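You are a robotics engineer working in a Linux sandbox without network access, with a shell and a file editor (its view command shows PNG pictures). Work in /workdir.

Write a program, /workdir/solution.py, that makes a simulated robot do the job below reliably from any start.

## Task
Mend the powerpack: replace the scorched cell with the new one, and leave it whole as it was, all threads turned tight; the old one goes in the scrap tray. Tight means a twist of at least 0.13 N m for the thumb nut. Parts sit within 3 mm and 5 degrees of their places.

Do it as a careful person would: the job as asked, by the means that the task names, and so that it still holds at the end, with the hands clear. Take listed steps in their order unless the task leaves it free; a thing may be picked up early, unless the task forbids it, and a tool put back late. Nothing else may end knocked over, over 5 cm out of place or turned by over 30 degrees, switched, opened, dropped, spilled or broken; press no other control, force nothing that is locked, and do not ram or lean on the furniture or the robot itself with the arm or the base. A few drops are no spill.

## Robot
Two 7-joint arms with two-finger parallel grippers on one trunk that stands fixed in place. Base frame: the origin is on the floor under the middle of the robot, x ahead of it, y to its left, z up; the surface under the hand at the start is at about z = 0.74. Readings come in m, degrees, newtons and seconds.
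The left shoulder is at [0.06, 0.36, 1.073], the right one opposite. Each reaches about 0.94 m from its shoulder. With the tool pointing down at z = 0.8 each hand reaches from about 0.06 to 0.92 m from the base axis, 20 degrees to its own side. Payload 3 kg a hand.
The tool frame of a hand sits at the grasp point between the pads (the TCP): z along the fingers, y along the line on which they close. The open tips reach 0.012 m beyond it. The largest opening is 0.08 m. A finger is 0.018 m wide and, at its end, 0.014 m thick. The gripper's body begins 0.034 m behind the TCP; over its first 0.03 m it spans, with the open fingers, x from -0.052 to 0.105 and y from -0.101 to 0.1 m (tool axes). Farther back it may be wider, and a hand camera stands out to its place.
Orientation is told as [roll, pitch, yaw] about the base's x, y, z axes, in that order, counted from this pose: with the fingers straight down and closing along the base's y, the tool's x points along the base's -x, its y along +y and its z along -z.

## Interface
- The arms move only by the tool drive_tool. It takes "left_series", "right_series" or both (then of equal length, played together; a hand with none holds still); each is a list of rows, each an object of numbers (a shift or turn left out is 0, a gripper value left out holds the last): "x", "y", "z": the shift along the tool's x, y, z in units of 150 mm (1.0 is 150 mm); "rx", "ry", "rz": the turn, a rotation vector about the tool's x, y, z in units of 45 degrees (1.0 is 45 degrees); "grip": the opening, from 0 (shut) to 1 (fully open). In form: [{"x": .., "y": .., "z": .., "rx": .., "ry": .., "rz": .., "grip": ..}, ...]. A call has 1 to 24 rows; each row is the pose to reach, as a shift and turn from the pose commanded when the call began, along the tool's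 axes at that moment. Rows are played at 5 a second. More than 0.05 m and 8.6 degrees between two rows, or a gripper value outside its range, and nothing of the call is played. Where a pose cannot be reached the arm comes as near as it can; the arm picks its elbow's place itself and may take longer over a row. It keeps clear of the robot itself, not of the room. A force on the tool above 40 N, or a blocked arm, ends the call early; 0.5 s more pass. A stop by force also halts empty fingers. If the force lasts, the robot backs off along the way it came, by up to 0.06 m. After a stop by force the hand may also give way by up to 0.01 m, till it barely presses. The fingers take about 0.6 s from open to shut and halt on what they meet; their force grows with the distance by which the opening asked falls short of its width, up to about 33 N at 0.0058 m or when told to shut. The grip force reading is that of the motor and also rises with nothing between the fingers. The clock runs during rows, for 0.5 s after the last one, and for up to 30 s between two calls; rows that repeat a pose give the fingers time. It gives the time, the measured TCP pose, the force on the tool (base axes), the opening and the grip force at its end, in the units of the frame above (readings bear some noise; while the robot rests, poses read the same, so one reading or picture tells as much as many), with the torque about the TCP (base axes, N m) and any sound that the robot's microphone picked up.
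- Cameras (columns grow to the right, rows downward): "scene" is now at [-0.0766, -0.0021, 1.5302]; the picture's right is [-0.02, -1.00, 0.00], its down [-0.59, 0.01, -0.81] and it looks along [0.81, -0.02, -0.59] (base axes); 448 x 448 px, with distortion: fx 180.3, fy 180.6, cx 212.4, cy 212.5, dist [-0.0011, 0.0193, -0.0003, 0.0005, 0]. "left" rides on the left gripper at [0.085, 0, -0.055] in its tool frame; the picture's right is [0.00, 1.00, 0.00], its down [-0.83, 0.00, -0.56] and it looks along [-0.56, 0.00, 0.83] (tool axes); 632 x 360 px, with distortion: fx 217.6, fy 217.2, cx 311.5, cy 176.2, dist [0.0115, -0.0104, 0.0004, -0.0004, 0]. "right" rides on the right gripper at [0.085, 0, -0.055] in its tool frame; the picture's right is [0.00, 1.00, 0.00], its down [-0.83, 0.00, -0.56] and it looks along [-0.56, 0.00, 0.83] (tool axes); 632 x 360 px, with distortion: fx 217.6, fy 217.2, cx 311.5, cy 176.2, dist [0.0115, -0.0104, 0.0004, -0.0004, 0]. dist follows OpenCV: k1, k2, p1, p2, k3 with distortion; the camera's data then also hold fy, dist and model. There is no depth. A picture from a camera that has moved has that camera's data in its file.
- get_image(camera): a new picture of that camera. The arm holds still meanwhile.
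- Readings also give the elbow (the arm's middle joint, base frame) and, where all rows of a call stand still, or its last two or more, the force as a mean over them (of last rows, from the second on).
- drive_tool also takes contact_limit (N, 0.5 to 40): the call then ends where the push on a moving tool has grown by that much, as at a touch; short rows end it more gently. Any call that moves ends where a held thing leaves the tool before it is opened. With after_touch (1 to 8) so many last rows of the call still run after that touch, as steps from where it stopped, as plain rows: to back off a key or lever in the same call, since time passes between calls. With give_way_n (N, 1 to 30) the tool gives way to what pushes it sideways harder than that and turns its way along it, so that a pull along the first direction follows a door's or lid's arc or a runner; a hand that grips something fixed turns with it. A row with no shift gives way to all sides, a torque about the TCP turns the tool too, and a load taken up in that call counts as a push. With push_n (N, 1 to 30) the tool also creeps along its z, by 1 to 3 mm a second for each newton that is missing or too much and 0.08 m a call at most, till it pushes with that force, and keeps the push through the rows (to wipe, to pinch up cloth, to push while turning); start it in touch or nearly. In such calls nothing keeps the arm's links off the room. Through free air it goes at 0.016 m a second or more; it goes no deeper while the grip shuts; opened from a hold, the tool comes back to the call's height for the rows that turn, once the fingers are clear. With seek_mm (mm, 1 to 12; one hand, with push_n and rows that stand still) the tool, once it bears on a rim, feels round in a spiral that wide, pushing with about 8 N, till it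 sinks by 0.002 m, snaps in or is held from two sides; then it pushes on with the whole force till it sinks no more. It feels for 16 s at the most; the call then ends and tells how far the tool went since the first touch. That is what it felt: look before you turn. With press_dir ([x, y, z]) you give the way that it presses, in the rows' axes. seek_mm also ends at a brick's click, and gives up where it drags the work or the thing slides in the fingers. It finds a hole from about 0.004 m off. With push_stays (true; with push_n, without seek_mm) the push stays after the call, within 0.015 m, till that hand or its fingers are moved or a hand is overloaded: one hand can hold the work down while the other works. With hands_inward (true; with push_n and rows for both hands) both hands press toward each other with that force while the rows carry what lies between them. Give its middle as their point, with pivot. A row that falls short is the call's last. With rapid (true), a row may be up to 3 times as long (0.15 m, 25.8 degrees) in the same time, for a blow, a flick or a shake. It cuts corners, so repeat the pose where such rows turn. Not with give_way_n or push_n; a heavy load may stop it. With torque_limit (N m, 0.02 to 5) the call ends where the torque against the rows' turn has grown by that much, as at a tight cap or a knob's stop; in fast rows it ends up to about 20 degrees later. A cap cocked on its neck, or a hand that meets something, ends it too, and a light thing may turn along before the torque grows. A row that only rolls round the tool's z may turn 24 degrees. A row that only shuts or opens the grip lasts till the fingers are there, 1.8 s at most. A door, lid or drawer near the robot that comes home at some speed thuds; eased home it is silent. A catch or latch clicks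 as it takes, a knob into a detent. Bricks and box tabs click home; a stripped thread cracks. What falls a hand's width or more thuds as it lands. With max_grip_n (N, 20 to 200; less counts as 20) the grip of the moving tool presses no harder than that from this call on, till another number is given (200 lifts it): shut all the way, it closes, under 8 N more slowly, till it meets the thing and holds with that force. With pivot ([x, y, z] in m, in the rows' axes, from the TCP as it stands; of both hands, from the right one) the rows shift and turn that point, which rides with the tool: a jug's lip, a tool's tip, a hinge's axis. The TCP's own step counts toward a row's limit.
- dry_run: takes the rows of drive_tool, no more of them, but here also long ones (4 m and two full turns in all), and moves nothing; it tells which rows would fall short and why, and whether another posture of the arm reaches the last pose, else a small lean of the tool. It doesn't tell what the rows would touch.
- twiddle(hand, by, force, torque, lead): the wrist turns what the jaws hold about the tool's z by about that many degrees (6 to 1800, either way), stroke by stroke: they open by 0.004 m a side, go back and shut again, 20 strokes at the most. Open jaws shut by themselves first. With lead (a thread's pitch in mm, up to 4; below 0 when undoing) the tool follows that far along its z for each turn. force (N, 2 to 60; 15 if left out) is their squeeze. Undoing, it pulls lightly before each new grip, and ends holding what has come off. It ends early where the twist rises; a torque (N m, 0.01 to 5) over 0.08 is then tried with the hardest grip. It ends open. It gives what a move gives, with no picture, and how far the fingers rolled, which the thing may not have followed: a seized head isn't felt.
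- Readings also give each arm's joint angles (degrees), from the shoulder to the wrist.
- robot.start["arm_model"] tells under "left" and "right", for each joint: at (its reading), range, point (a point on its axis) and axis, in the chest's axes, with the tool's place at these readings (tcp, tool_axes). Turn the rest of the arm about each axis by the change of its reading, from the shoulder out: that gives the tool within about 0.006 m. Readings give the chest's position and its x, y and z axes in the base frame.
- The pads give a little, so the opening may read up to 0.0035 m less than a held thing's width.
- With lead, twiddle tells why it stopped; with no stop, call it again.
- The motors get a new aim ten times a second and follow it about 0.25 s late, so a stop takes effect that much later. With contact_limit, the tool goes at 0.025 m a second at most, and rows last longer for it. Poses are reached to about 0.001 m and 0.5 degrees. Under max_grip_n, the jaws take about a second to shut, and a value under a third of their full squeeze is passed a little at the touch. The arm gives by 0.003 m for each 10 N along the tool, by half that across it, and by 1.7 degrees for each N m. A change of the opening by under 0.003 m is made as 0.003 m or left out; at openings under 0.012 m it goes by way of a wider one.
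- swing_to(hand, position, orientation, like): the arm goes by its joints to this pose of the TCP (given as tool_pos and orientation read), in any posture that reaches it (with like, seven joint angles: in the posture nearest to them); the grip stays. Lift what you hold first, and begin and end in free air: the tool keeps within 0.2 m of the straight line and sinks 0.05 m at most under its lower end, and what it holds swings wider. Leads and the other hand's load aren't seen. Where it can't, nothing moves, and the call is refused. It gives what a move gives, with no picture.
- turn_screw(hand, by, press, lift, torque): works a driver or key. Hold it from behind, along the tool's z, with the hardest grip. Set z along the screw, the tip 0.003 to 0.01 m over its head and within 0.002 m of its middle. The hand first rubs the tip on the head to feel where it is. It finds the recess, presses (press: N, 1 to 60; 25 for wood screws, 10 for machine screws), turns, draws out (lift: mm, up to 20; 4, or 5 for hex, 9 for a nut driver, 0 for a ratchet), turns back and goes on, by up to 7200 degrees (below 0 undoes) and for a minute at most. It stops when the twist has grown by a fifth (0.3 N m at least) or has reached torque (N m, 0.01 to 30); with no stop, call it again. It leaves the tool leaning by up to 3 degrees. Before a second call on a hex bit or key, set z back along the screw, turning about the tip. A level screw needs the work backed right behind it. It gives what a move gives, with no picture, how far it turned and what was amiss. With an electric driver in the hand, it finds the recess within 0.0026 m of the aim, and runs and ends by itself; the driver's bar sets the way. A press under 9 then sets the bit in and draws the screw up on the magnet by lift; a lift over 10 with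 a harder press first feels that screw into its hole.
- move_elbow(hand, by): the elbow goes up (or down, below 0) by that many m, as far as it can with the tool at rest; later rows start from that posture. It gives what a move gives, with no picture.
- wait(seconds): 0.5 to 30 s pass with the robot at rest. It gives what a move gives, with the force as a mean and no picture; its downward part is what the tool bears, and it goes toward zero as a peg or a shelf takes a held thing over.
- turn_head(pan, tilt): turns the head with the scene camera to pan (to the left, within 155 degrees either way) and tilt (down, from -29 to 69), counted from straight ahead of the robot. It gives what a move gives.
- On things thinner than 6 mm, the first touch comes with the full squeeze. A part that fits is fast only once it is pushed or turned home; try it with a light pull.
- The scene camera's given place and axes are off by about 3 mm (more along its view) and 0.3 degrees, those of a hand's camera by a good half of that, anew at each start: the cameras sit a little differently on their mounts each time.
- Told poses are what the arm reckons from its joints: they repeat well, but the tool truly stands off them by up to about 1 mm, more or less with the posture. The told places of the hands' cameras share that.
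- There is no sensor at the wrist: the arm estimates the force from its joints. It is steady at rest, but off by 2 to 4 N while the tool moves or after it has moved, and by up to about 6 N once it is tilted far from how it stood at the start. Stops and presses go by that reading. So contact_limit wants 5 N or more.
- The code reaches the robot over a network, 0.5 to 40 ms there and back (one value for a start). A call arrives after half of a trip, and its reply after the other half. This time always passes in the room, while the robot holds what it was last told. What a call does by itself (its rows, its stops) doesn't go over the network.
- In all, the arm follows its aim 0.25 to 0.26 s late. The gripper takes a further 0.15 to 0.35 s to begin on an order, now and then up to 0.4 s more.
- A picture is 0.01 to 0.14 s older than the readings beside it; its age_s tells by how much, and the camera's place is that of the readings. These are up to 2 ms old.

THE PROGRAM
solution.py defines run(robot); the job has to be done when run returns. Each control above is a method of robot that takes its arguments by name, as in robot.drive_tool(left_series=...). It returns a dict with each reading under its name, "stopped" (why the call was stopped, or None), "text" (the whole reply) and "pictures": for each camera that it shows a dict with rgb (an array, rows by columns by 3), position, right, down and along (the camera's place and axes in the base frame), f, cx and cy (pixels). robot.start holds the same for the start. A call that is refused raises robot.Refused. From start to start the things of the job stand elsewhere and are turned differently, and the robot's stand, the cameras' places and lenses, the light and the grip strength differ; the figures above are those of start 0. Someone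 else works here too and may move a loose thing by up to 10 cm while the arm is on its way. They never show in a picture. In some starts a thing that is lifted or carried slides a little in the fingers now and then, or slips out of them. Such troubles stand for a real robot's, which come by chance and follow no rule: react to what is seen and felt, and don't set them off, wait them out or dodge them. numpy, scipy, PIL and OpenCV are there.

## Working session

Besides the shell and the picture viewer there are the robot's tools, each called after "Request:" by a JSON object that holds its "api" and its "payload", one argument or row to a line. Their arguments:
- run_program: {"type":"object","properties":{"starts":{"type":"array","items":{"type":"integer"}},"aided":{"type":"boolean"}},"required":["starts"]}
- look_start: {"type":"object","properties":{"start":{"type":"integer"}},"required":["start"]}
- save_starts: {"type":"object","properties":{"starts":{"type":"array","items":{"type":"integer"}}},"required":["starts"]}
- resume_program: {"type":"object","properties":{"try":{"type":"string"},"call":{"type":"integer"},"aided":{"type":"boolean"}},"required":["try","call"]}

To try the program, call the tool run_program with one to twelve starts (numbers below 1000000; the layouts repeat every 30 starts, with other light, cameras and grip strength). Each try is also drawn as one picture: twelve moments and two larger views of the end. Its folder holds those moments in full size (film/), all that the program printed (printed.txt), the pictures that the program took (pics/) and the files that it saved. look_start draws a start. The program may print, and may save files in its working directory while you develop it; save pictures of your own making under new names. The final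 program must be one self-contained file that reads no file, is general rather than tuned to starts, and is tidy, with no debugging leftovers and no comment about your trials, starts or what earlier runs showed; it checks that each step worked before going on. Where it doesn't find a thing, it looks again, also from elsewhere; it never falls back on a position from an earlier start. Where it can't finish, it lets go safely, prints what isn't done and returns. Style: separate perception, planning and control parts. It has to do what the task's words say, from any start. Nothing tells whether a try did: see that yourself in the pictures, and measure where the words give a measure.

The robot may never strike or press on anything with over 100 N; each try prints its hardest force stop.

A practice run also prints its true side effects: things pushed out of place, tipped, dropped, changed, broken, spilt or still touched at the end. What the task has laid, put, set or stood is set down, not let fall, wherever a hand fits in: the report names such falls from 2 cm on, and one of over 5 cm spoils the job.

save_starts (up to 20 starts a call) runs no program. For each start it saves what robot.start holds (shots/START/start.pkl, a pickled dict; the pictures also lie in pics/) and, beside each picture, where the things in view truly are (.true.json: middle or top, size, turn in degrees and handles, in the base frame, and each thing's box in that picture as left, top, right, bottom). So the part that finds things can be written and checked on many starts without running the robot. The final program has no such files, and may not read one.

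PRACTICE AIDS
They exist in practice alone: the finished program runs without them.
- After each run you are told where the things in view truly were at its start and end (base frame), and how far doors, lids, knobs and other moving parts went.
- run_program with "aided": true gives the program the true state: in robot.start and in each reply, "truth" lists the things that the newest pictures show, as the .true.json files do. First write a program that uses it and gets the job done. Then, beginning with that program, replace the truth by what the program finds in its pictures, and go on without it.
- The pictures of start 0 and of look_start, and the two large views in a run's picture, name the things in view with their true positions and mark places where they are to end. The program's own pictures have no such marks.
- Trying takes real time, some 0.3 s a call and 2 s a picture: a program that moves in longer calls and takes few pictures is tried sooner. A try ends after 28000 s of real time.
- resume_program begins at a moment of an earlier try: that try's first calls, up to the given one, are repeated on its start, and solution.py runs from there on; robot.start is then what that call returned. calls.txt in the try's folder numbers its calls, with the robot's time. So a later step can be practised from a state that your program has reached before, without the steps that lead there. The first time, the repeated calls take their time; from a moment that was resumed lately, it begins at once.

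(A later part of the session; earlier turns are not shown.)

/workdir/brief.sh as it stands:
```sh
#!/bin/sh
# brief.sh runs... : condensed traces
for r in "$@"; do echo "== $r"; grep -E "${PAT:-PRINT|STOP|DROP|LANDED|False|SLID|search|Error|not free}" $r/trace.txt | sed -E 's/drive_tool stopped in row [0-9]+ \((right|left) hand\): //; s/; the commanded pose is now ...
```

Request:
{"api": "run_program", "payload": {
  "starts": [3,12,14,15,16,17,18,19,20,21,22,23],
  "aided": true
}}

```text
start 3: the program crashed; ended at 620 s after 177 calls; force stops 0; side effects: bp frame is still touched; picture: runs/035_start3/film.png
truly, at the start (base frame, m): cell frame middle [0.513, 0.055, 0.81], turned -90.0 degrees; contact lid middle [0.513, 0.055, 0.822], turned -90.0 degrees; new cell middle [0.463, 0.266, 0.773], turned 59.0 degrees; thumb nut middle [0.513, 0.118, 0.836], turned -90.0 degrees; thumb nut middle [0.513, -0.008, 0.836], turned -90.0 degrees; scrap tray top [0.468, -0.091, 0.744], turned 11.0 degrees; swab tube middle [0.42, -0.194, 0.785], turned -90.0 degrees; teal keycap middle [0.543, 0.388, 0.745], turned -83.0 degrees; scrap tray middle [0.468, -0.091, 0.752], turned 11.0 degrees; grey keycap middle [0.543, 0.34, 0.745], turned -90.0 degrees; teal keycap middle [0.596, 0.388, 0.745], turned -83.0 degrees; orange keycap middle [0.596, 0.34, 0.745], turned -97.0 degrees; orange keycap middle [0.543, 0.292, 0.745], turned -90.0 degrees; lens fluid bottle middle [0.43, -0.247, 0.774], turned -90.0 degrees; grey keycap middle [0.596, 0.292, 0.745], turned -97.0 degrees; cleaning caddy middle [0.433, -0.272, 0.752], turned -90.0 degrees
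truly, at the end (base frame, m): cell frame middle [0.345, 0.17, 0.757], turned -129.0 degrees; contact lid middle [0.288, 0.209, 0.759], turned -92.0 degrees; new cell middle [0.51, 0.044, 0.781], turned 59.0 degrees; thumb nut middle [0.377, 0.125, 0.751], turned -83.0 degrees; thumb nut middle [0.373, 0.051, 0.746], turned -92.0 degrees; scorched cell middle [0.468, -0.089, 0.777], turned -90.0 degrees; scrap tray top [0.468, -0.091, 0.744], turned 11.0 degrees; cell stand middle [0.513, 0.205, 0.751], turned -90.0 degrees; powerpack base middle [0.51, 0.055, 0.79], turned -90.0 degrees; orange keycap middle [0.543, 0.292, 0.745], turned -90.0 degrees; grey keycap middle [0.543, 0.34, 0.745], turned -90.0 degrees; grey keycap middle [0.596, 0.292, 0.745], turned -97.0 degrees; teal keycap middle [0.543, 0.388, 0.745], turned -83.0 degrees; orange keycap middle [0.596, 0.34, 0.745], turned -97.0 degrees; scrap tray middle [0.468, -0.091, 0.752], turned 11.0 degrees; teal keycap middle [0.596, 0.388, 0.745], turned -83.0 degrees
While trying to take the lid off: the lid has left the fingers.
Traceback (most recent call last):
  File "solution.py", line 1547, in run
    try: _run(_Spy(robot))
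         ~~~~^^^^^^^^^^^^^
  File "solution.py", line 1480, in run
    job.work()
    ~~~~~~~~^^
  File "solution.py", line 1070, in work
    step()
    ~~~~^^
  File "solution.py", line 1528, in g
    r=f(self,*a,**k)
  File "solution.py", line 1140, in replace_frame
    self.pick(self.frame, self.frame_seat)
    ~~~~~~~~~^^^^^^^^^^^^^^^^^^^^^^^^^^^^^
  File "solution.py", line 1357, in pick
    self.park(turn=wrong_way)
    ~~~~~~~~~^^^^^^^^^^^^^^^^
  File "solution.py", line 1402, in park
    place = self.table.parking(thing, near, attitudes(thing, hand, turn), hand.side, hand.placing)
                                            ~~~~~~~~~^^^^^^^^^^^^^^^^^^^
  File "solution.py", line 725, in attitudes
    return [at(z=TABLE, yaw=hand.aim[5] + hand.hold[5] + yaw) for yaw in (0, -90, 90)[turn:]]
                                                                         ~~~~~~~~~~~~^^^^^^^
TypeError: slice indices must be integers or None or have an __index__ method

start 12: the program ran to its end; ended at 379 s after 122 calls; force stops 8, the hardest at 51 N; side effects: bp base was pushed out of place; picture: runs/035_start12/film.png
truly, at the start (base frame, m): cell frame middle [0.563, -0.045, 0.81], turned -90.0 degrees; contact lid middle [0.563, -0.045, 0.822], turned -90.0 degrees; battery cell middle [0.563, -0.011, 0.781], turned -90.0 degrees; battery cell middle [0.563, -0.034, 0.781], turned -90.0 degrees; new cell middle [0.555, 0.188, 0.773], turned 158.0 degrees; battery cell middle [0.563, -0.079, 0.781], turned -90.0 degrees; thumb nut middle [0.563, 0.018, 0.836], turned -90.0 degrees; thumb nut middle [0.563, -0.108, 0.836], turned -90.0 degrees; scorched cell middle [0.563, -0.056, 0.781], turned -90.0 degrees; scrap tray top [0.656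, -0.09, 0.744], turned -8.0 degrees; swab tube middle [0.47, -0.294, 0.785], turned -90.0 degrees; red lens brush middle [0.38, -0.312, 0.788], turned -90.0 degrees; lens fluid bottle middle [0.48, -0.347, 0.774], turned -90.0 degrees; air blower middle [0.385, -0.377, 0.798], turned -90.0 degrees; cleaning caddy middle [0.483, -0.372, 0.752], turned -90.0 degrees; putty pot middle [0.475, -0.417, 0.769], turned -90.0 degrees
truly, at the end (base frame, m): cell frame middle [0.496, -0.104, 0.811], turned 0.0 degrees; contact lid middle [0.496, -0.104, 0.823], turned 0.0 degrees; battery cell middle [0.462, -0.104, 0.781], turned 1.0 degrees; battery cell middle [0.484, -0.104, 0.781], turned 0.0 degrees; new cell middle [0.555, 0.188, 0.773], turned 158.0 degrees; battery cell middle [0.529, -0.103, 0.781], turned 0.0 degrees; thumb nut middle [0.433, -0.104, 0.836], turned -13.0 degrees; thumb nut middle [0.38, -0.065, 0.746], turned 59.0 degrees; scorched cell middle [0.507, -0.104, 0.781], turned 0.0 degrees; scrap tray top [0.656, -0.09, 0.744], turned -8.0 degrees; screen spray middle [0.39, -0.444, 0.795], turned -90.0 degrees; air blower middle [0.385, -0.377, 0.798], turned -90.0 degrees; putty pot middle [0.475, -0.417, 0.769], turned -90.0 degrees; red lens brush middle [0.38, -0.312, 0.788], turned -90.0 degrees; lens fluid bottle middle [0.48, -0.347, 0.774], turned -90.0 degrees; swab tube middle [0.47, -0.294, 0.785], turned -90.0 degrees
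 first thumb nut off: the nut does not come off.
While trying to take the first thumb nut off: the right hand did not get to its place (stopped in row 6 (right hand): the force on the tool passed its limit at 41 N (the readings are from after the stop); the commanded pose is now the measured one).
While trying to see how the work stands: the right hand did not get to its place (stopped in row 6 (right hand): the force on the tool passed its limit at 40 N (the readings are from after the stop); the commanded pose is now the measured one).
While trying to see how the work stands: the right hand did not get to its place (stopped in row 6 (right hand): the force on the tool passed its limit at 40 N (the readings are from after the stop); the commanded pose is now the measured one).
While trying to see how the work stands: the right hand did not get to its place (stopped in row 6 (right hand): the force on the tool passed its limit at 41 N (the readings are from after the stop); the commanded pose is now the measured one).
While trying to see how the work stands: the right hand did not get to its place (stopped in row 6 (right hand): the force on the tool passed its limit at 40 N (the readings are from after the stop); the commanded pose is now the measured one).
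While trying to see how the work stands: the right hand did not get to its place (stopped in row 6 (right hand): the force on the tool passed its limit at 51 N (the readings are from after the stop); the commanded pose is now the measured one).
While trying to see how the work stands: the right hand did not get to its place (stopped in row 1 (right hand): the force on the tool passed its limit at 40 N (the readings are from after the stop); the commanded pose is now the measured one).
While trying to see how the work stands: the right hand did not get to its place (stopped in row 6 (right hand): the force on the tool passed its limit at 40 N (the readings are from after the stop); the commanded pose is now the measured one).
Stopped: too many tries to see how the work stands.
While clearing the hands: the thumb nut has left the fingers.
Not done: take the first thumb nut off; take the second thumb nut off; take the lid off; take the frame off; put the scorched cell in the tray; put the new cell in; put the frame back; put the lid back; screw the first thumb nut on; screw the second thumb nut on; tighten the first thumb nut; tighten the second thumb nut; see that the scorched cell is still in the tray.

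start 14: the program ran to its end; ended at 1200 s after 536 calls; force stops 0; side effects: bp worn was dropped, not set down; picture: runs/035_start14/film.png
truly, at the start (base frame, m): cell frame middle [0.563, -0.045, 0.81], turned -90.0 degrees; contact lid middle [0.563, -0.045, 0.822], turned -90.0 degrees; new cell middle [0.666, -0.006, 0.773], turned 140.0 degrees; thumb nut middle [0.563, 0.018, 0.836], turned -90.0 degrees; thumb nut middle [0.563, -0.108, 0.836], turned -90.0 degrees; scrap tray top [0.48, -0.031, 0.744], turned -173.0 degrees; swab tube middle [0.47, -0.294, 0.785], turned -90.0 degrees; lens fluid bottle middle [0.48, -0.347, 0.774], turned -90.0 degrees; putty pot middle [0.475, -0.417, 0.769], turned -90.0 degrees; cleaning caddy middle [0.483, -0.372, 0.752], turned -90.0 degrees; red lens brush middle [0.38, -0.312, 0.788], turned -90.0 degrees; air blower middle [0.385, -0.377, 0.798], turned -90.0 degrees; screen spray middle [0.39, -0.444, 0.795], turned -90.0 degrees; grey keycap middle [0.646, 0.192, 0.745], turned -97.0 degrees; orange keycap middle [0.646, 0.24, 0.745], turned -97.0 degrees; orange keycap middle [0.594, 0.192, 0.745], turned -90.0 degrees
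truly, at the end (base frame, m): cell frame middle [0.414, -0.015, 0.764], turned 177.0 degrees; contact lid middle [0.383, -0.006, 0.768], turned 171.0 degrees; battery cell middle [0.561, -0.011, 0.781], turned -93.0 degrees; battery cell middle [0.56, -0.033, 0.781], turned -93.0 degrees; new cell middle [0.666, -0.006, 0.773], turned 140.0 degrees; battery cell middle [0.557, -0.078, 0.781], turned -93.0 degrees; thumb nut middle [0.396, -0.13, 0.746], turned -84.0 degrees; thumb nut middle [0.372, -0.054, 0.746], turned -99.0 degrees; scorched cell middle [0.459, -0.192, 0.749], turned -17.0 degrees; scrap tray top [0.474, -0.032, 0.744], turned -175.0 degrees; screen spray middle [0.39, -0.444, 0.795], turned -90.0 degrees; air blower middle [0.385, -0.377, 0.798], turned -90.0 degrees; putty pot middle [0.475, -0.417, 0.769], turned -90.0 degrees; red lens brush middle [0.38, -0.312, 0.788], turned -90.0 degrees; lens fluid bottle middle [0.48, -0.347, 0.774], turned -90.0 degrees; swab tube middle [0.47, -0.294, 0.785], turned -90.0 degrees
While trying to take the lid off: the lid has left the fingers.
While trying to put the scorched cell in the tray: something is in the way of the scorched cell.
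While trying to see how the work stands: the scorched cell has left the fingers.
While trying to put the scorched cell in the tray: the right hand did not get to its place (out of reach).
While trying to put the scorched cell in the tray: the right hand did not get to its place (out of reach).
While trying to put the scorched cell in the tray: the right hand cannot get at the scorched cell.
While trying to put the scorched cell in the tray: the scorched cell is not seen in one place.
While trying to put the scorched cell in the tray: the scorched cell is not seen in one place.
Stopped: too many tries to put the scorched cell in the tray.
Not done: put the scorched cell in the tray; put the new cell in; put the frame back; put the lid back; screw the first thumb nut on; screw the second thumb nut on; tighten the first thumb nut; tighten the second thumb nut; see that the scorched cell is still in the tray.

start 15: the program ran to its end; ended at 313 s after 82 calls; force stops 0; side effects: none; picture: runs/035_start15/film.png
truly, at the start (base frame, m): cell frame middle [0.563, -0.095, 0.81], turned -90.0 degrees; contact lid middle [0.563, -0.095, 0.822], turned -90.0 degrees; battery cell middle [0.563, -0.061, 0.781], turned -90.0 degrees; battery cell middle [0.563, -0.084, 0.781], turned -90.0 degrees; new cell middle [0.5, -0.096, 0.773], turned 167.0 degrees; battery cell middle [0.563, -0.129, 0.781], turned -90.0 degrees; thumb nut middle [0.563, -0.032, 0.836], turned -90.0 degrees; thumb nut middle [0.563, -0.158, 0.836], turned -90.0 degrees; scrap tray top [0.585, -0.245, 0.744], turned -90.0 degrees; orange keycap middle [0.594, 0.142, 0.745], turned -90.0 degrees; cell stand middle [0.563, 0.055, 0.751], turned -90.0 degrees; grey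 keycap middle [0.594, 0.19, 0.745], turned -90.0 degrees; teal keycap middle [0.594, 0.238, 0.745], turned -83.0 degrees; grey keycap middle [0.646, 0.142, 0.745], turned -97.0 degrees; orange keycap middle [0.646, 0.19, 0.745], turned -97.0 degrees; swab tube middle [0.47, -0.344, 0.785], turned -90.0 degrees
truly, at the end (base frame, m): cell frame middle [0.563, -0.096, 0.811], turned -89.0 degrees; contact lid middle [0.563, -0.096, 0.823], turned -89.0 degrees; battery cell middle [0.562, -0.062, 0.781], turned -89.0 degrees; battery cell middle [0.562, -0.085, 0.781], turned -90.0 degrees; new cell middle [0.5, -0.096, 0.773], turned 167.0 degrees; battery cell middle [0.563, -0.13, 0.781], turned -90.0 degrees; thumb nut middle [0.562, -0.033, 0.836], turned -90.0 degrees; thumb nut middle [0.511, -0.119, 0.751], turned 37.0 degrees; scorched cell middle [0.563, -0.107, 0.781], turned -90.0 degrees; scrap tray top [0.585, -0.245, 0.744], turned -90.0 degrees; screen spray middle [0.39, -0.494, 0.795], turned -90.0 degrees; air blower middle [0.385, -0.427, 0.798], turned -90.0 degrees; red lens brush middle [0.38, -0.362, 0.788], turned -90.0 degrees; putty pot middle [0.475, -0.467, 0.769], turned -90.0 degrees; lens fluid bottle middle [0.48, -0.397, 0.774], turned -90.0 degrees; swab tube middle [0.47, -0.344, 0.785], turned -90.0 degrees
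While trying to take the first thumb nut off: the thumb nut has left the fingers.
Stopped: the thumb nut is not to be seen.
Not done: take the second thumb nut off; take the lid off; take the frame off; put the scorched cell in the tray; put the new cell in; put the frame back; put the lid back; screw the first thumb nut on; screw the second thumb nut on; tighten the first thumb nut; tighten the second thumb nut; see that the scorched cell is still in the tray.

start 16: the program ran to its end; ended at 780 s after 297 calls; force stops 0; side effects: none; picture: runs/035_start16/film.png
truly, at the start (base frame, m): contact lid middle [0.513, -0.045, 0.822], turned -90.0 degrees; battery cell middle [0.513, -0.011, 0.781], turned -90.0 degrees; battery cell middle [0.513, -0.034, 0.781], turned -90.0 degrees; new cell middle [0.438, 0.028, 0.773], turned 106.0 degrees; battery cell middle [0.513, -0.079, 0.781], turned -90.0 degrees; thumb nut middle [0.513, 0.018, 0.836], turned -90.0 degrees; thumb nut middle [0.513, -0.108, 0.836], turned -90.0 degrees; scorched cell middle [0.513, -0.056, 0.781], turned -90.0 degrees; scrap tray top [0.468, -0.194, 0.744], turned 60.0 degrees; swab tube middle [0.42, -0.294, 0.785], turned -90.0 degrees; lens fluid bottle middle [0.43, -0.347, 0.774], turned -90.0 degrees; red lens brush middle [0.33, -0.312, 0.788], turned -90.0 degrees; grey keycap middle [0.596, 0.192, 0.745], turned -97.0 degrees; scrap tray middle [0.468, -0.194, 0.752], turned 60.0 degrees; orange keycap middle [0.544, 0.192, 0.745], turned -90.0 degrees; orange keycap middle [0.596, 0.24, 0.745], turned -97.0 degrees
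truly, at the end (base frame, m): cell frame middle [0.324, 0.059, 0.744], turned -91.0 degrees; contact lid middle [0.268, 0.057, 0.747], turned -91.0 degrees; battery cell middle [0.514, -0.011, 0.781], turned -91.0 degrees; battery cell middle [0.513, -0.033, 0.781], turned -90.0 degrees; new cell middle [0.513, -0.055, 0.781], turned 75.0 degrees; battery cell middle [0.513, -0.078, 0.781], turned -90.0 degrees; thumb nut middle [0.34, -0.113, 0.746], turned -87.0 degrees; thumb nut middle [0.377, -0.044, 0.746], turned -90.0 degrees; scorched cell middle [0.47, -0.193, 0.777], turned -79.0 degrees; scrap tray top [0.468, -0.194, 0.744], turned 60.0 degrees; screen spray middle [0.34, -0.444, 0.795], turned -90.0 degrees; air blower middle [0.335, -0.377, 0.798], turned -90.0 degrees; putty pot middle [0.425, -0.417, 0.769], turned -90.0 degrees; red lens brush middle [0.33, -0.312, 0.788], turned -90.0 degrees; lens fluid bottle middle [0.43, -0.347, 0.774], turned -90.0 degrees; swab tube middle [0.42, -0.294, 0.785], turned -90.0 degrees
While trying to take the lid off: the lid has left the fingers.
While trying to put the scorched cell in the tray: the scorched cell has left the fingers.
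While trying to put the scorched cell in the tray: the scorched cell has left the fingers.
While trying to put the scorched cell in the tray: the scorched cell has left the fingers.
While trying to put the frame back: the lid has left the fingers.
While trying to put the frame back: the fingers met something on the way down.
While trying to put the frame back: the fingers met something on the way down.
While trying to put the frame back: the fingers met something on the way down.
While trying to put the frame back: the fingers met something on the way down.
While trying to put the frame back: the fingers met something on the way down.
Stopped: too many tries to put the frame back.
Not done: put the frame back; put the lid back; screw the first thumb nut on; screw the second thumb nut on; tighten the first thumb nut; tighten the second thumb nut; see that the scorched cell is still in the tray.

start 17: the program ran to its end; ended at 884 s after 344 calls; force stops 0; side effects: none; picture: runs/035_start17/film.png
truly, at the start (base frame, m): cell frame middle [0.563, -0.045, 0.81], turned -90.0 degrees; contact lid middle [0.563, -0.045, 0.822], turned -90.0 degrees; new cell middle [0.506, 0.086, 0.773], turned 154.0 degrees; thumb nut middle [0.563, 0.018, 0.836], turned -90.0 degrees; thumb nut middle [0.563, -0.108, 0.836], turned -90.0 degrees; scrap tray top [0.467, -0.098, 0.744], turned 15.0 degrees; swab tube middle [0.47, -0.294, 0.785], turned -90.0 degrees; lens fluid bottle middle [0.48, -0.347, 0.774], turned -90.0 degrees; cleaning caddy middle [0.483, -0.372, 0.752], turned -90.0 degrees; putty pot middle [0.475, -0.417, 0.769], turned -90.0 degrees; orange keycap middle [0.594, 0.192, 0.745], turned -90.0 degrees; cell stand middle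 [0.563, 0.105, 0.751], turned -90.0 degrees; grey keycap middle [0.594, 0.24, 0.745], turned -90.0 degrees; grey keycap middle [0.646, 0.192, 0.745], turned -97.0 degrees; orange keycap middle [0.646, 0.24, 0.745], turned -97.0 degrees; teal keycap middle [0.594, 0.288, 0.745], turned -83.0 degrees
truly, at the end (base frame, m): cell frame middle [0.389, 0.15, 0.744], turned -89.0 degrees; contact lid middle [0.388, 0.15, 0.756], turned -89.0 degrees; battery cell middle [0.562, -0.011, 0.781], turned -88.0 degrees; battery cell middle [0.562, -0.033, 0.781], turned -89.0 degrees; new cell middle [0.495, -0.026, 0.749], turned 65.0 degrees; battery cell middle [0.563, -0.078, 0.781], turned -89.0 degrees; thumb nut middle [0.521, -0.011, 0.746], turned 38.0 degrees; thumb nut middle [0.347, -0.103, 0.746], turned 5.0 degrees; scorched cell middle [0.467, -0.097, 0.777], turned -75.0 degrees; scrap tray top [0.467, -0.099, 0.744], turned 15.0 degrees; screen spray middle [0.39, -0.444, 0.795], turned -90.0 degrees; air blower middle [0.385, -0.377, 0.798], turned -90.0 degrees; putty pot middle [0.475, -0.417, 0.769], turned -90.0 degrees; red lens brush middle [0.38, -0.312, 0.788], turned -90.0 degrees; lens fluid bottle middle [0.48, -0.347, 0.774], turned -90.0 degrees; swab tube middle [0.47, -0.294, 0.785], turned -90.0 degrees
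While trying to take the second thumb nut off: the thumb nut has left the fingers.
While trying to put the new cell in: the new cell has left the fingers.
While trying to put the new cell in: the new cell is boxed in.
While trying to put the new cell in: the new cell is boxed in.
While trying to put the new cell in: the new cell is boxed in.
While trying to put the new cell in: the thumb nut has left the fingers.
While trying to put the new cell in: the new cell is boxed in.
Stopped: too many tries to put the new cell in.
Not done: put the new cell in; put the frame back; put the lid back; screw the first thumb nut on; screw the second thumb nut on; tighten the first thumb nut; tighten the second thumb nut; see that the scorched cell is still in the tray.

start 18: the program ran to its end; ended at 1487 s after 540 calls; force stops 0; side effects: none; picture: runs/035_start18/film.png
truly, at the start (base frame, m): cell frame middle [0.513, 0.055, 0.81], turned -90.0 degrees; contact lid middle [0.513, 0.055, 0.822], turned -90.0 degrees; new cell middle [0.637, 0.163, 0.773], turned 169.0 degrees; thumb nut middle [0.513, 0.118, 0.836], turned -90.0 degrees; thumb nut middle [0.513, -0.008, 0.836], turned -90.0 degrees; scrap tray top [0.535, -0.095, 0.744], turned -90.0 degrees; orange keycap middle [0.596, 0.34, 0.745], turned -97.0 degrees; teal keycap middle [0.596, 0.388, 0.745], turned -83.0 degrees; grey keycap middle [0.543, 0.34, 0.745], turned -90.0 degrees; grey keycap middle [0.596, 0.292, 0.745], turned -97.0 degrees; black knob middle [0.675, 0.355, 0.748], turned -90.0 degrees; teal keycap middle [0.543, 0.388, 0.745], turned -83.0 degrees; orange keycap middle [0.543, 0.292, 0.745], turned -90.0 degrees; green cloth middle [0.755, -0.347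, 0.758], its own corners [[0.816, -0.25, 0.743], [0.733, -0.319, 0.741], [0.672, -0.451, 0.741], [0.827, -0.325, 0.741]], 22% lying open; cell stand middle [0.513, 0.205, 0.751], turned -90.0 degrees; circuit board middle [0.637, 0.54, 0.764], turned -90.0 degrees
truly, at the end (base frame, m): cell frame middle [0.514, 0.056, 0.81], turned -90.0 degrees; contact lid middle [0.514, 0.055, 0.822], turned -90.0 degrees; battery cell middle [0.514, 0.089, 0.781], turned -89.0 degrees; battery cell middle [0.514, 0.067, 0.781], turned -90.0 degrees; new cell middle [0.514, 0.044, 0.781], turned 26.0 degrees; battery cell middle [0.515, 0.022, 0.781], turned -90.0 degrees; thumb nut middle [0.514, 0.119, 0.836], turned 103.0 degrees; thumb nut middle [0.515, -0.007, 0.836], turned -104.0 degrees; scorched cell middle [0.535, -0.094, 0.777], turned -90.0 degrees; scrap tray top [0.535, -0.095, 0.744], turned -90.0 degrees; screen spray middle [0.34, -0.344, 0.795], turned -90.0 degrees; putty pot middle [0.425, -0.317, 0.769], turned -90.0 degrees; air blower middle [0.335, -0.277, 0.798], turned -90.0 degrees; keypad base middle [0.545, 0.54, 0.755], turned -90.0 degrees; lens fluid bottle middle [0.43, -0.247, 0.774], turned -90.0 degrees; red lens brush middle [0.33, -0.212, 0.788], turned -90.0 degrees
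While trying to take the lid off: the lid has left the fingers.
While trying to take the frame off: the frame has left the fingers.
While trying to put the new cell in: the new cell has left the fingers.
While trying to put the new cell in: the new cell has left the fingers.
While trying to put the new cell in: the new cell has left the fingers.
While trying to put the new cell in: the left hand did not get to its place (out of reach).
The powerpack is mended.

start 19: the program crashed; ended at 888 s after 362 calls; force stops 0; side effects: bp frame is still touched; picture: runs/035_start19/film.png
truly, at the start (base frame, m): cell frame middle [0.563, 0.105, 0.81], turned -90.0 degrees; contact lid middle [0.563, 0.105, 0.822], turned -90.0 degrees; new cell middle [0.662, 0.259, 0.773], turned -54.0 degrees; thumb nut middle [0.563, 0.168, 0.836], turned -90.0 degrees; thumb nut middle [0.563, 0.042, 0.836], turned -90.0 degrees; scrap tray top [0.542, -0.041, 0.744], turned -66.0 degrees; cell stand middle [0.563, 0.255, 0.751], turned -90.0 degrees; orange keycap middle [0.594, 0.342, 0.745], turned -90.0 degrees; grey keycap middle [0.594, 0.39, 0.745], turned -90.0 degrees; swab tube middle [0.47, -0.144, 0.785], turned -90.0 degrees; grey keycap middle [0.646, 0.342, 0.745], turned -97.0 degrees; teal keycap middle [0.594, 0.438, 0.745], turned -83.0 degrees; orange keycap middle [0.646, 0.39, 0.745], turned -97.0 degrees; lens fluid bottle middle [0.48, -0.197, 0.774], turned -90.0 degrees; cleaning caddy middle [0.483, -0.222, 0.752], turned -90.0 degrees; scrap tray middle [0.542, -0.041, 0.752], turned -66.0 degrees
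truly, at the end (base frame, m): cell frame middle [0.388, 0.119, 0.756], turned -111.0 degrees; contact lid middle [0.36, 0.236, 0.747], turned -91.0 degrees; battery cell middle [0.56, 0.14, 0.781], turned -91.0 degrees; battery cell middle [0.559, 0.117, 0.781], turned -91.0 degrees; new cell middle [0.559, 0.095, 0.781], turned 135.0 degrees; battery cell middle [0.558, 0.072, 0.781], turned -91.0 degrees; thumb nut middle [0.404, 0.036, 0.746], turned 173.0 degrees; thumb nut middle [0.424, 0.104, 0.746], turned -85.0 degrees; powerpack base middle [0.559, 0.106, 0.79], turned -91.0 degrees; scrap tray middle [0.542, -0.041, 0.752], turned -66.0 degrees; cell stand middle [0.563, 0.255, 0.751], turned -90.0 degrees; swab tube middle [0.47, -0.144, 0.785], turned -90.0 degrees; red lens brush middle [0.38, -0.162, 0.788], turned -90.0 degrees; lens fluid bottle middle [0.48, -0.197, 0.774], turned -90.0 degrees; air blower middle [0.385, -0.227, 0.798], turned -90.0 degrees; orange keycap middle [0.594, 0.342, 0.745], turned -90.0 degrees
While trying to take the second thumb nut off: the thumb nut has left the fingers.
While trying to take the frame off: the frame has left the fingers.
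While trying to put the new cell in: the new cell has left the fingers.
While trying to put the new cell in: the new cell has left the fingers.
While trying to put the new cell in: the new cell has left the fingers.
While trying to put the new cell in: the new cell has left the fingers.
Traceback (most recent call last):
  File "solution.py", line 1547, in run
    try: _run(_Spy(robot))
         ~~~~^^^^^^^^^^^^^
  File "solution.py", line 1480, in run
    job.work()
    ~~~~~~~~^^
  File "solution.py", line 1070, in work
    step()
    ~~~~^^
  File "solution.py", line 1528, in g
    r=f(self,*a,**k)
  File "solution.py", line 1140, in replace_frame
    self.pick(self.frame, self.frame_seat)
    ~~~~~~~~~^^^^^^^^^^^^^^^^^^^^^^^^^^^^^
  File "solution.py", line 1357, in pick
    self.park(turn=wrong_way)
    ~~~~~~~~~^^^^^^^^^^^^^^^^
  File "solution.py", line 1402, in park
    place = self.table.parking(thing, near, attitudes(thing, hand, turn), hand.side, hand.placing)
                                            ~~~~~~~~~^^^^^^^^^^^^^^^^^^^
  File "solution.py", line 725, in attitudes
    return [at(z=TABLE, yaw=hand.aim[5] + hand.hold[5] + yaw) for yaw in (0, -90, 90)[turn:]]
                                                                         ~~~~~~~~~~~~^^^^^^^
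TypeError: slice indices must be integers or None or have an __index__ method

start 20: the program ran to its end; ended at 1090 s after 491 calls; force stops 3, the hardest at 42 N; side effects: bp base was pushed out of place; picture: runs/035_start20/film.png
truly, at the start (base frame, m): cell frame middle [0.563, -0.045, 0.81], turned -90.0 degrees; contact lid middle [0.563, -0.045, 0.822], turned -90.0 degrees; battery cell middle [0.563, -0.011, 0.781], turned -90.0 degrees; battery cell middle [0.563, -0.034, 0.781], turned -90.0 degrees; new cell middle [0.661, -0.089, 0.773], turned -42.0 degrees; battery cell middle [0.563, -0.079, 0.781], turned -90.0 degrees; thumb nut middle [0.563, 0.018, 0.836], turned -90.0 degrees; thumb nut middle [0.563, -0.108, 0.836], turned -90.0 degrees; scorched cell middle [0.563, -0.056, 0.781], turned -90.0 degrees; scrap tray top [0.585, -0.195, 0.744], turned -90.0 degrees; swab tube middle [0.47, -0.294, 0.785], turned -90.0 degrees; red lens brush middle [0.38, -0.312, 0.788], turned -90.0 degrees; lens fluid bottle middle [0.48, -0.347, 0.774], turned -90.0 degrees; air blower middle [0.385, -0.377, 0.798], turned -90.0 degrees; putty pot middle [0.475, -0.417, 0.769], turned -90.0 degrees; screen spray middle [0.39, -0.444, 0.795], turned -90.0 degrees
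truly, at the end (base frame, m): 
While trying to take the first thumb nut off: the thumb nut has left the fingers.
While trying to take the first thumb nut off: the nut does not come off.
While trying to take the first thumb nut off: the right hand did not get to its place (stopped in row 6 (right hand): the force on the tool passed its limit at 40 N (the readings are from after the stop); the commanded pose is now the measured one).
While trying to see how the work stands: the right hand did not get to its place (stopped in row 2 (right hand): the force on the tool passed its limit at 42 N (the readings are from after the stop); the commanded pose is now the measured one).
While trying to see how the work stands: the right hand did not get to its place (stopped in row 2 (right hand): the force on the tool passed its limit at 42 N (the readings are from after the stop); the commanded pose is now the measured one).
While trying to see how the work stands: the thumb nut has left the fingers.
While trying to take the second thumb nut off: the thumb nut has left the fingers.
While trying to put the scorched cell in the tray: the scorched cell has left the fingers.
While trying to put the frame back: the right hand did not get to its place (the held thing left the tool).
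While trying to screw the first thumb nut on: the thumb nut is boxed in.
While trying to screw the first thumb nut on: the thumb nut is boxed in.
While trying to screw the first thumb nut on: the thumb nut is boxed in.
While trying to screw the first thumb nut on: the right hand did not get to its place (out of reach).
While trying to screw the first thumb nut on: the thumb nut is boxed in.
While trying to screw the first thumb nut on: the right hand did not get to its place (out of reach).
While trying to see how the work stands: the right hand did not get to its place (out of reach).
Stopped: too many tries to screw the first thumb nut on.
Not done: screw the first thumb nut on; screw the second thumb nut on; tighten the first thumb nut; tighten the second thumb nut; see that the scorched cell is still in the tray.

start 21: the program ran to its end; ended at 1008 s after 424 calls; force stops 0; side effects: none; picture: runs/035_start21/film.png
truly, at the start (base frame, m): contact lid middle [0.513, 0.105, 0.822], turned -90.0 degrees; new cell middle [0.6, 0.086, 0.773], turned 167.0 degrees; thumb nut middle [0.513, 0.168, 0.836], turned -90.0 degrees; thumb nut middle [0.513, 0.042, 0.836], turned -90.0 degrees; scrap tray top [0.535, -0.045, 0.744], turned -90.0 degrees; grey keycap middle [0.543, 0.39, 0.745], turned -90.0 degrees; orange keycap middle [0.543, 0.342, 0.745], turned -90.0 degrees; orange keycap middle [0.596, 0.39, 0.745], turned -97.0 degrees; grey keycap middle [0.596, 0.342, 0.745], turned -97.0 degrees; teal keycap middle [0.543, 0.438, 0.745], turned -83.0 degrees; teal keycap middle [0.596, 0.438, 0.745], turned -83.0 degrees; swab tube middle [0.42, -0.144, 0.785], turned -90.0 degrees; cell stand middle [0.513, 0.255, 0.751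], turned -90.0 degrees; black knob middle [0.675, 0.405, 0.748], turned -90.0 degrees; lens fluid bottle middle [0.43, -0.197, 0.774], turned -90.0 degrees; cleaning caddy middle [0.433, -0.222, 0.752], turned -90.0 degrees
truly, at the end (base frame, m): contact lid middle [0.364, 0.253, 0.756], turned -90.0 degrees; battery cell middle [0.512, 0.14, 0.781], turned -90.0 degrees; battery cell middle [0.512, 0.117, 0.781], turned -90.0 degrees; new cell middle [0.392, -0.008, 0.773], turned 147.0 degrees; battery cell middle [0.512, 0.072, 0.781], turned -90.0 degrees; thumb nut middle [0.329, 0.037, 0.746], turned -88.0 degrees; thumb nut middle [0.4, 0.125, 0.751], turned -19.0 degrees; scorched cell middle [0.535, -0.042, 0.777], turned -90.0 degrees; scrap tray top [0.535, -0.045, 0.744], turned -90.0 degrees; screen spray middle [0.34, -0.294, 0.795], turned -90.0 degrees; keypad base middle [0.545, 0.59, 0.755], turned -90.0 degrees; putty pot middle [0.425, -0.267, 0.769], turned -90.0 degrees; air blower middle [0.335, -0.227, 0.798], turned -90.0 degrees; teal keycap middle [0.543, 0.438, 0.745], turned -83.0 degrees; grey keycap middle [0.543, 0.39, 0.745], turned -90.0 degrees; circuit board middle [0.637, 0.59, 0.764], turned -90.0 degrees
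While trying to put the new cell in: the new cell has left the fingers.
While trying to put the new cell in: the new cell has left the fingers.
While trying to put the new cell in: the new cell has left the fingers.
While trying to put the new cell in: the new cell has left the fingers.
While trying to put the new cell in: the new cell has left the fingers.
While trying to put the new cell in: the new cell does not come to lie as it is needed.
Stopped: too many tries to put the new cell in.
Not done: put the new cell in; put the frame back; put the lid back; screw the first thumb nut on; screw the second thumb nut on; tighten the first thumb nut; tighten the second thumb nut; see that the scorched cell is still in the tray.

start 22: the program ran to its end; ended at 1117 s after 444 calls; force stops 0; side effects: bp lid on the floor; picture: runs/035_start22/film.png
truly, at the start (base frame, m): cell frame middle [0.563, -0.095, 0.81], turned -90.0 degrees; contact lid middle [0.563, -0.095, 0.822], turned -90.0 degrees; new cell middle [0.491, 0.012, 0.773], turned -101.0 degrees; thumb nut middle [0.563, -0.032, 0.836], turned -90.0 degrees; thumb nut middle [0.563, -0.158, 0.836], turned -90.0 degrees; scrap tray top [0.467, -0.108, 0.744], turned 98.0 degrees; swab tube middle [0.47, -0.344, 0.785], turned -90.0 degrees; lens fluid bottle middle [0.48, -0.397, 0.774], turned -90.0 degrees; red lens brush middle [0.38, -0.362, 0.788], turned -90.0 degrees; cleaning caddy middle [0.483, -0.422, 0.752], turned -90.0 degrees; powerpack base middle [0.563, -0.095, 0.79], turned -90.0 degrees; scrap tray middle [0.467, -0.108, 0.752], turned 98.0 degrees; grey keycap middle [0.594, 0.19, 0.745], turned -90.0 degrees; orange keycap middle [0.594, 0.142, 0.745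], turned -90.0 degrees; putty pot middle [0.475, -0.467, 0.769], turned -90.0 degrees; air blower middle [0.385, -0.427, 0.798], turned -90.0 degrees
truly, at the end (base frame, m): cell frame middle [0.377, 0.076, 0.744], turned -89.0 degrees; contact lid middle [0.254, 0.226, 0.007], turned -103.0 degrees; battery cell middle [0.561, -0.061, 0.781], turned -89.0 degrees; battery cell middle [0.561, -0.083, 0.781], turned -89.0 degrees; new cell middle [0.522, -0.057, 0.749], turned -177.0 degrees; battery cell middle [0.562, -0.128, 0.781], turned -89.0 degrees; thumb nut middle [0.419, -0.058, 0.746], turned 11.0 degrees; thumb nut middle [0.362, -0.07, 0.746], turned -66.0 degrees; scorched cell middle [0.466, -0.107, 0.777], turned -82.0 degrees; scrap tray top [0.466, -0.109, 0.744], turned 97.0 degrees; screen spray middle [0.39, -0.494, 0.795], turned -90.0 degrees; air blower middle [0.385, -0.427, 0.798], turned -90.0 degrees; red lens brush middle [0.38, -0.362, 0.788], turned -90.0 degrees; putty pot middle [0.475, -0.467, 0.769], turned -90.0 degrees; lens fluid bottle middle [0.48, -0.397, 0.774], turned -90.0 degrees; swab tube middle [0.47, -0.344, 0.785], turned -90.0 degrees
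While trying to take the first thumb nut off: the thumb nut has left the fingers.
While trying to take the second thumb nut off: the thumb nut has left the fingers.
While trying to take the lid off: the lid has left the fingers.
While trying to put the new cell in: the new cell has left the fingers.
While trying to put the new cell in: the new cell is not seen in one place.
While trying to put the new cell in: the new cell is not seen in one place.
While trying to put the new cell in: the new cell is not seen in one place.
While trying to put the new cell in: the new cell is not seen in one place.
While trying to put the new cell in: the new cell is not seen in one place.
Stopped: too many tries to put the new cell in.
Not done: put the new cell in; put the frame back; put the lid back; screw the first thumb nut on; screw the second thumb nut on; tighten the first thumb nut; tighten the second thumb nut; see that the scorched cell is still in the tray.

start 23: the program ran to its end; ended at 541 s after 113 calls; force stops 0; side effects: none; picture: runs/035_start23/film.png
truly, at the start (base frame, m): cell frame middle [0.563, 0.105, 0.81], turned -90.0 degrees; contact lid middle [0.563, 0.105, 0.822], turned -90.0 degrees; new cell middle [0.466, 0.157, 0.773], turned -65.0 degrees; thumb nut middle [0.563, 0.168, 0.836], turned -90.0 degrees; thumb nut middle [0.563, 0.042, 0.836], turned -90.0 degrees; scrap tray top [0.612, -0.035, 0.744], turned -77.0 degrees; swab tube middle [0.47, -0.144, 0.785], turned -90.0 degrees; cell stand middle [0.563, 0.255, 0.751], turned -90.0 degrees; lens fluid bottle middle [0.48, -0.197, 0.774], turned -90.0 degrees; red lens brush middle [0.38, -0.162, 0.788], turned -90.0 degrees; orange keycap middle [0.593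, 0.342, 0.745], turned -90.0 degrees; grey keycap middle [0.593, 0.39, 0.745], turned -90.0 degrees; grey keycap middle [0.646, 0.342, 0.745], turned -97.0 degrees; cleaning caddy middle [0.483, -0.222, 0.752], turned -90.0 degrees; scrap tray middle [0.612, -0.035, 0.752], turned -77.0 degrees; air blower middle [0.385, -0.227, 0.798], turned -90.0 degrees
truly, at the end (base frame, m): cell frame middle [0.561, 0.105, 0.81], turned -89.0 degrees; contact lid middle [0.561, 0.105, 0.822], turned -89.0 degrees; battery cell middle [0.561, 0.139, 0.781], turned -89.0 degrees; battery cell middle [0.561, 0.116, 0.781], turned -89.0 degrees; new cell middle [0.466, 0.157, 0.773], turned -65.0 degrees; battery cell middle [0.562, 0.071, 0.781], turned -89.0 degrees; thumb nut middle [0.548, 0.163, 0.836], turned 65.0 degrees; thumb nut middle [0.416, 0.095, 0.746], turned -88.0 degrees; scorched cell middle [0.562, 0.094, 0.781], turned -89.0 degrees; scrap tray top [0.612, -0.035, 0.744], turned -77.0 degrees; screen spray middle [0.39, -0.294, 0.795], turned -90.0 degrees; putty pot middle [0.475, -0.267, 0.769], turned -90.0 degrees; air blower middle [0.385, -0.227, 0.798], turned -90.0 degrees; keypad base middle [0.595, 0.59, 0.755], turned -90.0 degrees
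While trying to take the second thumb nut off: the thumb nut has left the fingers.
Stopped: the thumb nut is not to be seen.
Not done: take the lid off; take the frame off; put the scorched cell in the tray; put the new cell in; put the frame back; put the lid back; screw the first thumb nut on; screw the second thumb nut on; tighten the first thumb nut; tighten the second thumb nut; see that the scorched cell is still in the tray.
```

```bash
cd /workdir && PAT="DROP|LANDED" N=12 W=200 ./brief.sh runs/035_* | sed -E "s/\['_line', 'move', //; s/\| [-0-9]+ [-0-9]+ [-0-9.]+\]/]/"
```

```text
== runs/035_start12
 241.6 DROP nut #45 [562.9 -109.5 866 | 0.1 0 250.4] ['move', 'move_level', 'lift', 'remove_nut', 'g']
 253.8 LANDED #52 [('b nut', [0.563, 0.017, 0.836], 0, -90), ('b nut', [0.563, -0.109, 0.841], 0, 74)]
 369.8 DROP nut #117 [380 -64.1 838.1 | -0.1 0 45] ['move', 'travel', 'set_down', 'g', 'park']
== runs/035_start14
 491.8 DROP lid #99 [417.4 -19.9 904.1 ] ['move', 'travel', 'look_from', 'look_beside', 'park']
 497.6 LANDED #104 [('frame', [0.421, -0.016, 0.764], 15, 179), ('t lid', [0.391, -0.014, 0.769], 15, 177)]
 541.9 DROP scorched cell #132 [472 -151.9 864.9 ] ['move', 'travel', 'set_down', 'g', 'park']
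 549.6 LANDED #138 [(' cell', [0.459, -0.192, 0.749], 90, -17)]
== runs/035_start15
 244.3 DROP nut #45 [511.2 -127 904.2 | 0.1 -0.2 199.4] ['move', 'travel', 'look_from', 'look_beside', 'park']
 254.3 LANDED #51 [('b nut', [0.562, -0.033, 0.836], 0, -90), ('b nut', [0.511, -0.119, 0.751], 90, 37)]
== runs/035_start16
 508.7 DROP lid #103 [280.9 73.3 904.4 ] ['move', 'travel', 'look_from', 'look_beside', 'park']
 515.4 LANDED #108 [('t lid', [0.321, 0.053, 0.756], 0, -90)]
 539 DROP scorched cell #121 [511.2 -54.8 950 ] ['move', 'move_level', 'rise', 'travel', 'look_from']
 545.3 LANDED #126 [(' cell', [0.513, -0.056, 0.781], 0, -79)]
 559.4 DROP scorched cell #135 [510.9 -56.3 950 | 0.1 0 89.2] ['move', 'move_level', 'rise', 'travel', 'look_from']
 565.7 LANDED #140 [(' cell', [0.513, -0.056, 0.781], 0, -79)]
 666.5 DROP lid #212 [255.4 54.1 903.8 | 0.1 -0 89.6] ['move', 'travel', 'look_from', 'look_beside', 'replace_frame']
 673.4 LANDED #217 [('t lid', [0.268, 0.057, 0.747], 0, -91)]
== runs/035_start17
 530 DROP nut #98 [512.3 -24.3 903.9 | -0.1 0.7 186.1] ['move', 'travel', 'look_from', 'look_beside', 'park']
 539.4 LANDED #104 [('b nut', [0.521, -0.015, 0.746], 0, 26), ('b nut', [0.416, 0.009, 0.746], 0, -127)]
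 643.4 DROP new cell #176 [471.7 -47.5 952.5 ] ['move', 'travel', 'look_from', 'look_beside', 'seat']
 649.6 LANDED #181 [(' cell', [0.495, -0.026, 0.749], 90, 65)]
 814.3 DROP nut #298 [348 -94 903.8 ] ['move', 'travel', 'look_from', 'look_beside', 'park']
 823.7 LANDED #304 [('b nut', [0.521, -0.011, 0.746], 0, 38), ('b nut', [0.349, -0.068, 0.746], 0, 20)]
== runs/035_start18
 514.8 DROP lid #103 [372 208.1 815.2 | -0 0.2 90.3] ['move', 'travel', 'set_down', 'g', 'park']
 522.9 LANDED #109 [('frame', [0.513, 0.055, 0.81], 0, -89), ('t lid', [0.373, 0.208, 0.747], 0, -89)]
 553.9 DROP frame #126 [448 276.6 792.8 | -0 0.3 90.5] ['move', 'travel', 'set_down', 'g', 'park']
 562.5 LANDED #132 [('frame', [0.445, 0.276, 0.744], 0, -89), ('t lid', [0.373, 0.208, 0.747], 0, -89)]
 627.8 DROP new cell #177 [420.2 -33.5 952 ] ['move', 'travel', 'set_down', 'g', 'park']
 641.1 LANDED #184 [(' cell', [0.414, -0.065, 0.749], 90, -4)]
 740.3 DROP new cell #256 [575.4 122.9 905.5 | 0 7.7 125] ['move', 'travel', 'look_from', 'look_beside', 'park']
 748.3 LANDED #261 [(' cell', [0.599, 0.138, 0.749], 90, -47)]
 774 DROP new cell #275 [451 210.4 903.7 | -0.1 0 89] ['move', 'travel', 'look_from', 'look_beside', 'park']
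 780.2 LANDED #280 [(' cell', [0.666, 0.114, 0.749], 90, -34)]
== runs/035_start19
 533.7 DROP frame #122 [495.3 144.7 903.6 ] ['move', 'travel', 'look_from', 'look_beside', 'park']
 540.8 LANDED #127 [('frame', [0.388, 0.119, 0.744], 180, -111), ('t lid', [0.36, 0.236, 0.747], 0, -91)]
 599.5 DROP new cell #167 [661.8 260.3 952.1 ] ['move', 'move_level', 'rise', 'travel', 'look_from']
 612.5 LANDED #174 [(' cell', [0.662, 0.259, 0.773], 0, -55)]
 638.2 DROP new cell #190 [589.7 282.8 952 | 0 -0.1 -55.4] ['move', 'travel', 'look_from', 'look_beside', 'park']
 650.6 LANDED #197 [(' cell', [0.668, 0.292, 0.749], 90, -75)]
 683 DROP new cell #215 [460 263.8 793.2 | -0 0.1 -90] ['move', 'travel', 'set_down', 'g', 'park']
 697.7 LANDED #223 [(' cell', [0.46, 0.263, 0.749], 90, 180)]
 724.1 DROP new cell #240 [326 -36 922.5 ] ['move', 'travel', 'look_from', 'look_beside', 'park']
 730.5 LANDED #245 [(' cell', [0.32, 0.014, 0.749], 90, -175)]
== runs/035_start20
 244.6 DROP nut #45 [563.2 -109.8 904.1 | 0.4 -0.1 250.8] ['move', 'move_level', 'rise', 'travel', 'look_from']
 255.8 LANDED #51 [('b nut', [0.561, 0.016, 0.836], 0, -89), ('b nut', [0.563, -0.11, 0.841], 0, 81)]
 344.4 DROP nut #93 [390.2 -55.4 904 | -2.9 -2.2 44.2] ['move', 'move_level', 'rise', 'travel', 'look_from']
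 349.3 LANDED #98 [('b nut', [0.444, -0.062, 0.836], 0, -21), ('b nut', [0.41, -0.051, 0.746], 180, 146)]
 572.9 DROP nut #117 [411.6 -102.8 904.1 | -0.2 0.6 198.8] ['move', 'travel', 'look_from', 'look_beside', 'park']
 580.3 LANDED #122 [('b nut', [0.367, -0.224, 0.746], 180, 2), ('b nut', [0.41, -0.051, 0.746], 180, 146)]
 629.1 DROP scorched cell #156 [508.6 -90.4 845.3 ] ['move', 'move_level', 'lift', 'take_off', 'scrap_old']
 636.6 LANDED #162 [(' cell', [0.509, -0.09, 0.781], 0, -13)]
 715.3 DROP lid #218 [411.8 68.2 774.5 ] ['move', 'move_level', 'lift', 'pick_up', 'g']
 721 LANDED #222 [('frame', [0.412, 0.069, 0.744], 0, -13), ('t lid', [0.383, -0.082, 0.886], 0, -13)]
== runs/035_start21
 572 DROP new cell #153 [600.3 85.3 815 ] ['move', 'move_level', 'lift', 'pick_up', 'g']
 579.6 LANDED #159 [(' cell', [0.622, 0.076, 0.749], 90, -113)]
 608.3 DROP new cell #177 [373.9 8.7 921.1 | -0 -4.2 104.4] ['move', 'travel', 'look_from', 'look_beside', 'park']
 614 LANDED #181 [(' cell', [0.332, 0.079, 0.749], 90, 31)]
 682.3 DROP new cell #223 [377.1 -14.5 765.5 ] ['move', 'move_level', 'lift', 'pick_up', 'g']
 689.8 LANDED #229 [(' cell', [0.364, 0.002, 0.749], 90, 136)]
 725.5 DROP new cell #247 [407.3 -77.4 903.5 ] ['move', 'travel', 'look_from', 'look_beside', 'park']
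 735.5 LANDED #253 [(' cell', [0.406, -0.074, 0.749], 90, -23)]
 759 DROP new cell #267 [407.5 -70.4 767.5 ] ['move', 'move_level', 'lift', 'pick_up', 'g']
 767.2 LANDED #273 [(' cell', [0.386, -0.066, 0.749], 90, 157)]
== runs/035_start22
 246.9 DROP nut #43 [363.8 -71.6 904 | 0.1 -0 103.7] ['move', 'travel', 'look_from', 'look_beside', 'park']
 253.4 LANDED #48 [('b nut', [0.561, -0.033, 0.836], 0, -90), ('b nut', [0.362, -0.07, 0.746], 0, -66)]
 464.9 DROP nut #67 [467.3 6 904 | 0.1 0.1 163.7] ['move', 'travel', 'look_from', 'look_beside', 'park']
 473.3 LANDED #72 [('b nut', [0.419, -0.058, 0.746], 0, 11), ('b nut', [0.362, -0.07, 0.746], 0, -66)]
 495.7 DROP lid #85 [270 86.8 904.6 ] ['move', 'travel', 'look_from', 'look_beside', 'park']
 502.9 LANDED #90 [('frame', [0.561, -0.094, 0.81], 0, -89), ('t lid', [0.254, 0.226, 0.007], 180, -103)]
 633.3 DROP new cell #170 [478.5 -52.5 951.8 ] ['move', 'travel', 'look_from', 'look_beside', 'seat']
 640.1 LANDED #175 [(' cell', [0.522, -0.057, 0.749], 90, -177)]
== runs/035_start23
 472 DROP nut #76 [540.5 155.5 903.9 | 0 0.1 222.8] ['move', 'travel', 'look_from', 'look_beside', 'park']
 482.6 LANDED #82 [('b nut', [0.548, 0.163, 0.836], 0, 65), ('b nut', [0.416, 0.095, 0.746], 0, -88)]
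== runs/035_start3
 516.4 DROP lid #104 [263.3 224.8 904.7 ] ['move', 'travel', 'look_from', 'look_beside', 'park']
 523.4 LANDED #109 [('frame', [0.345, 0.17, 0.745], 0, -129), ('t lid', [0.289, 0.208, 0.753], 5, -92)]
```

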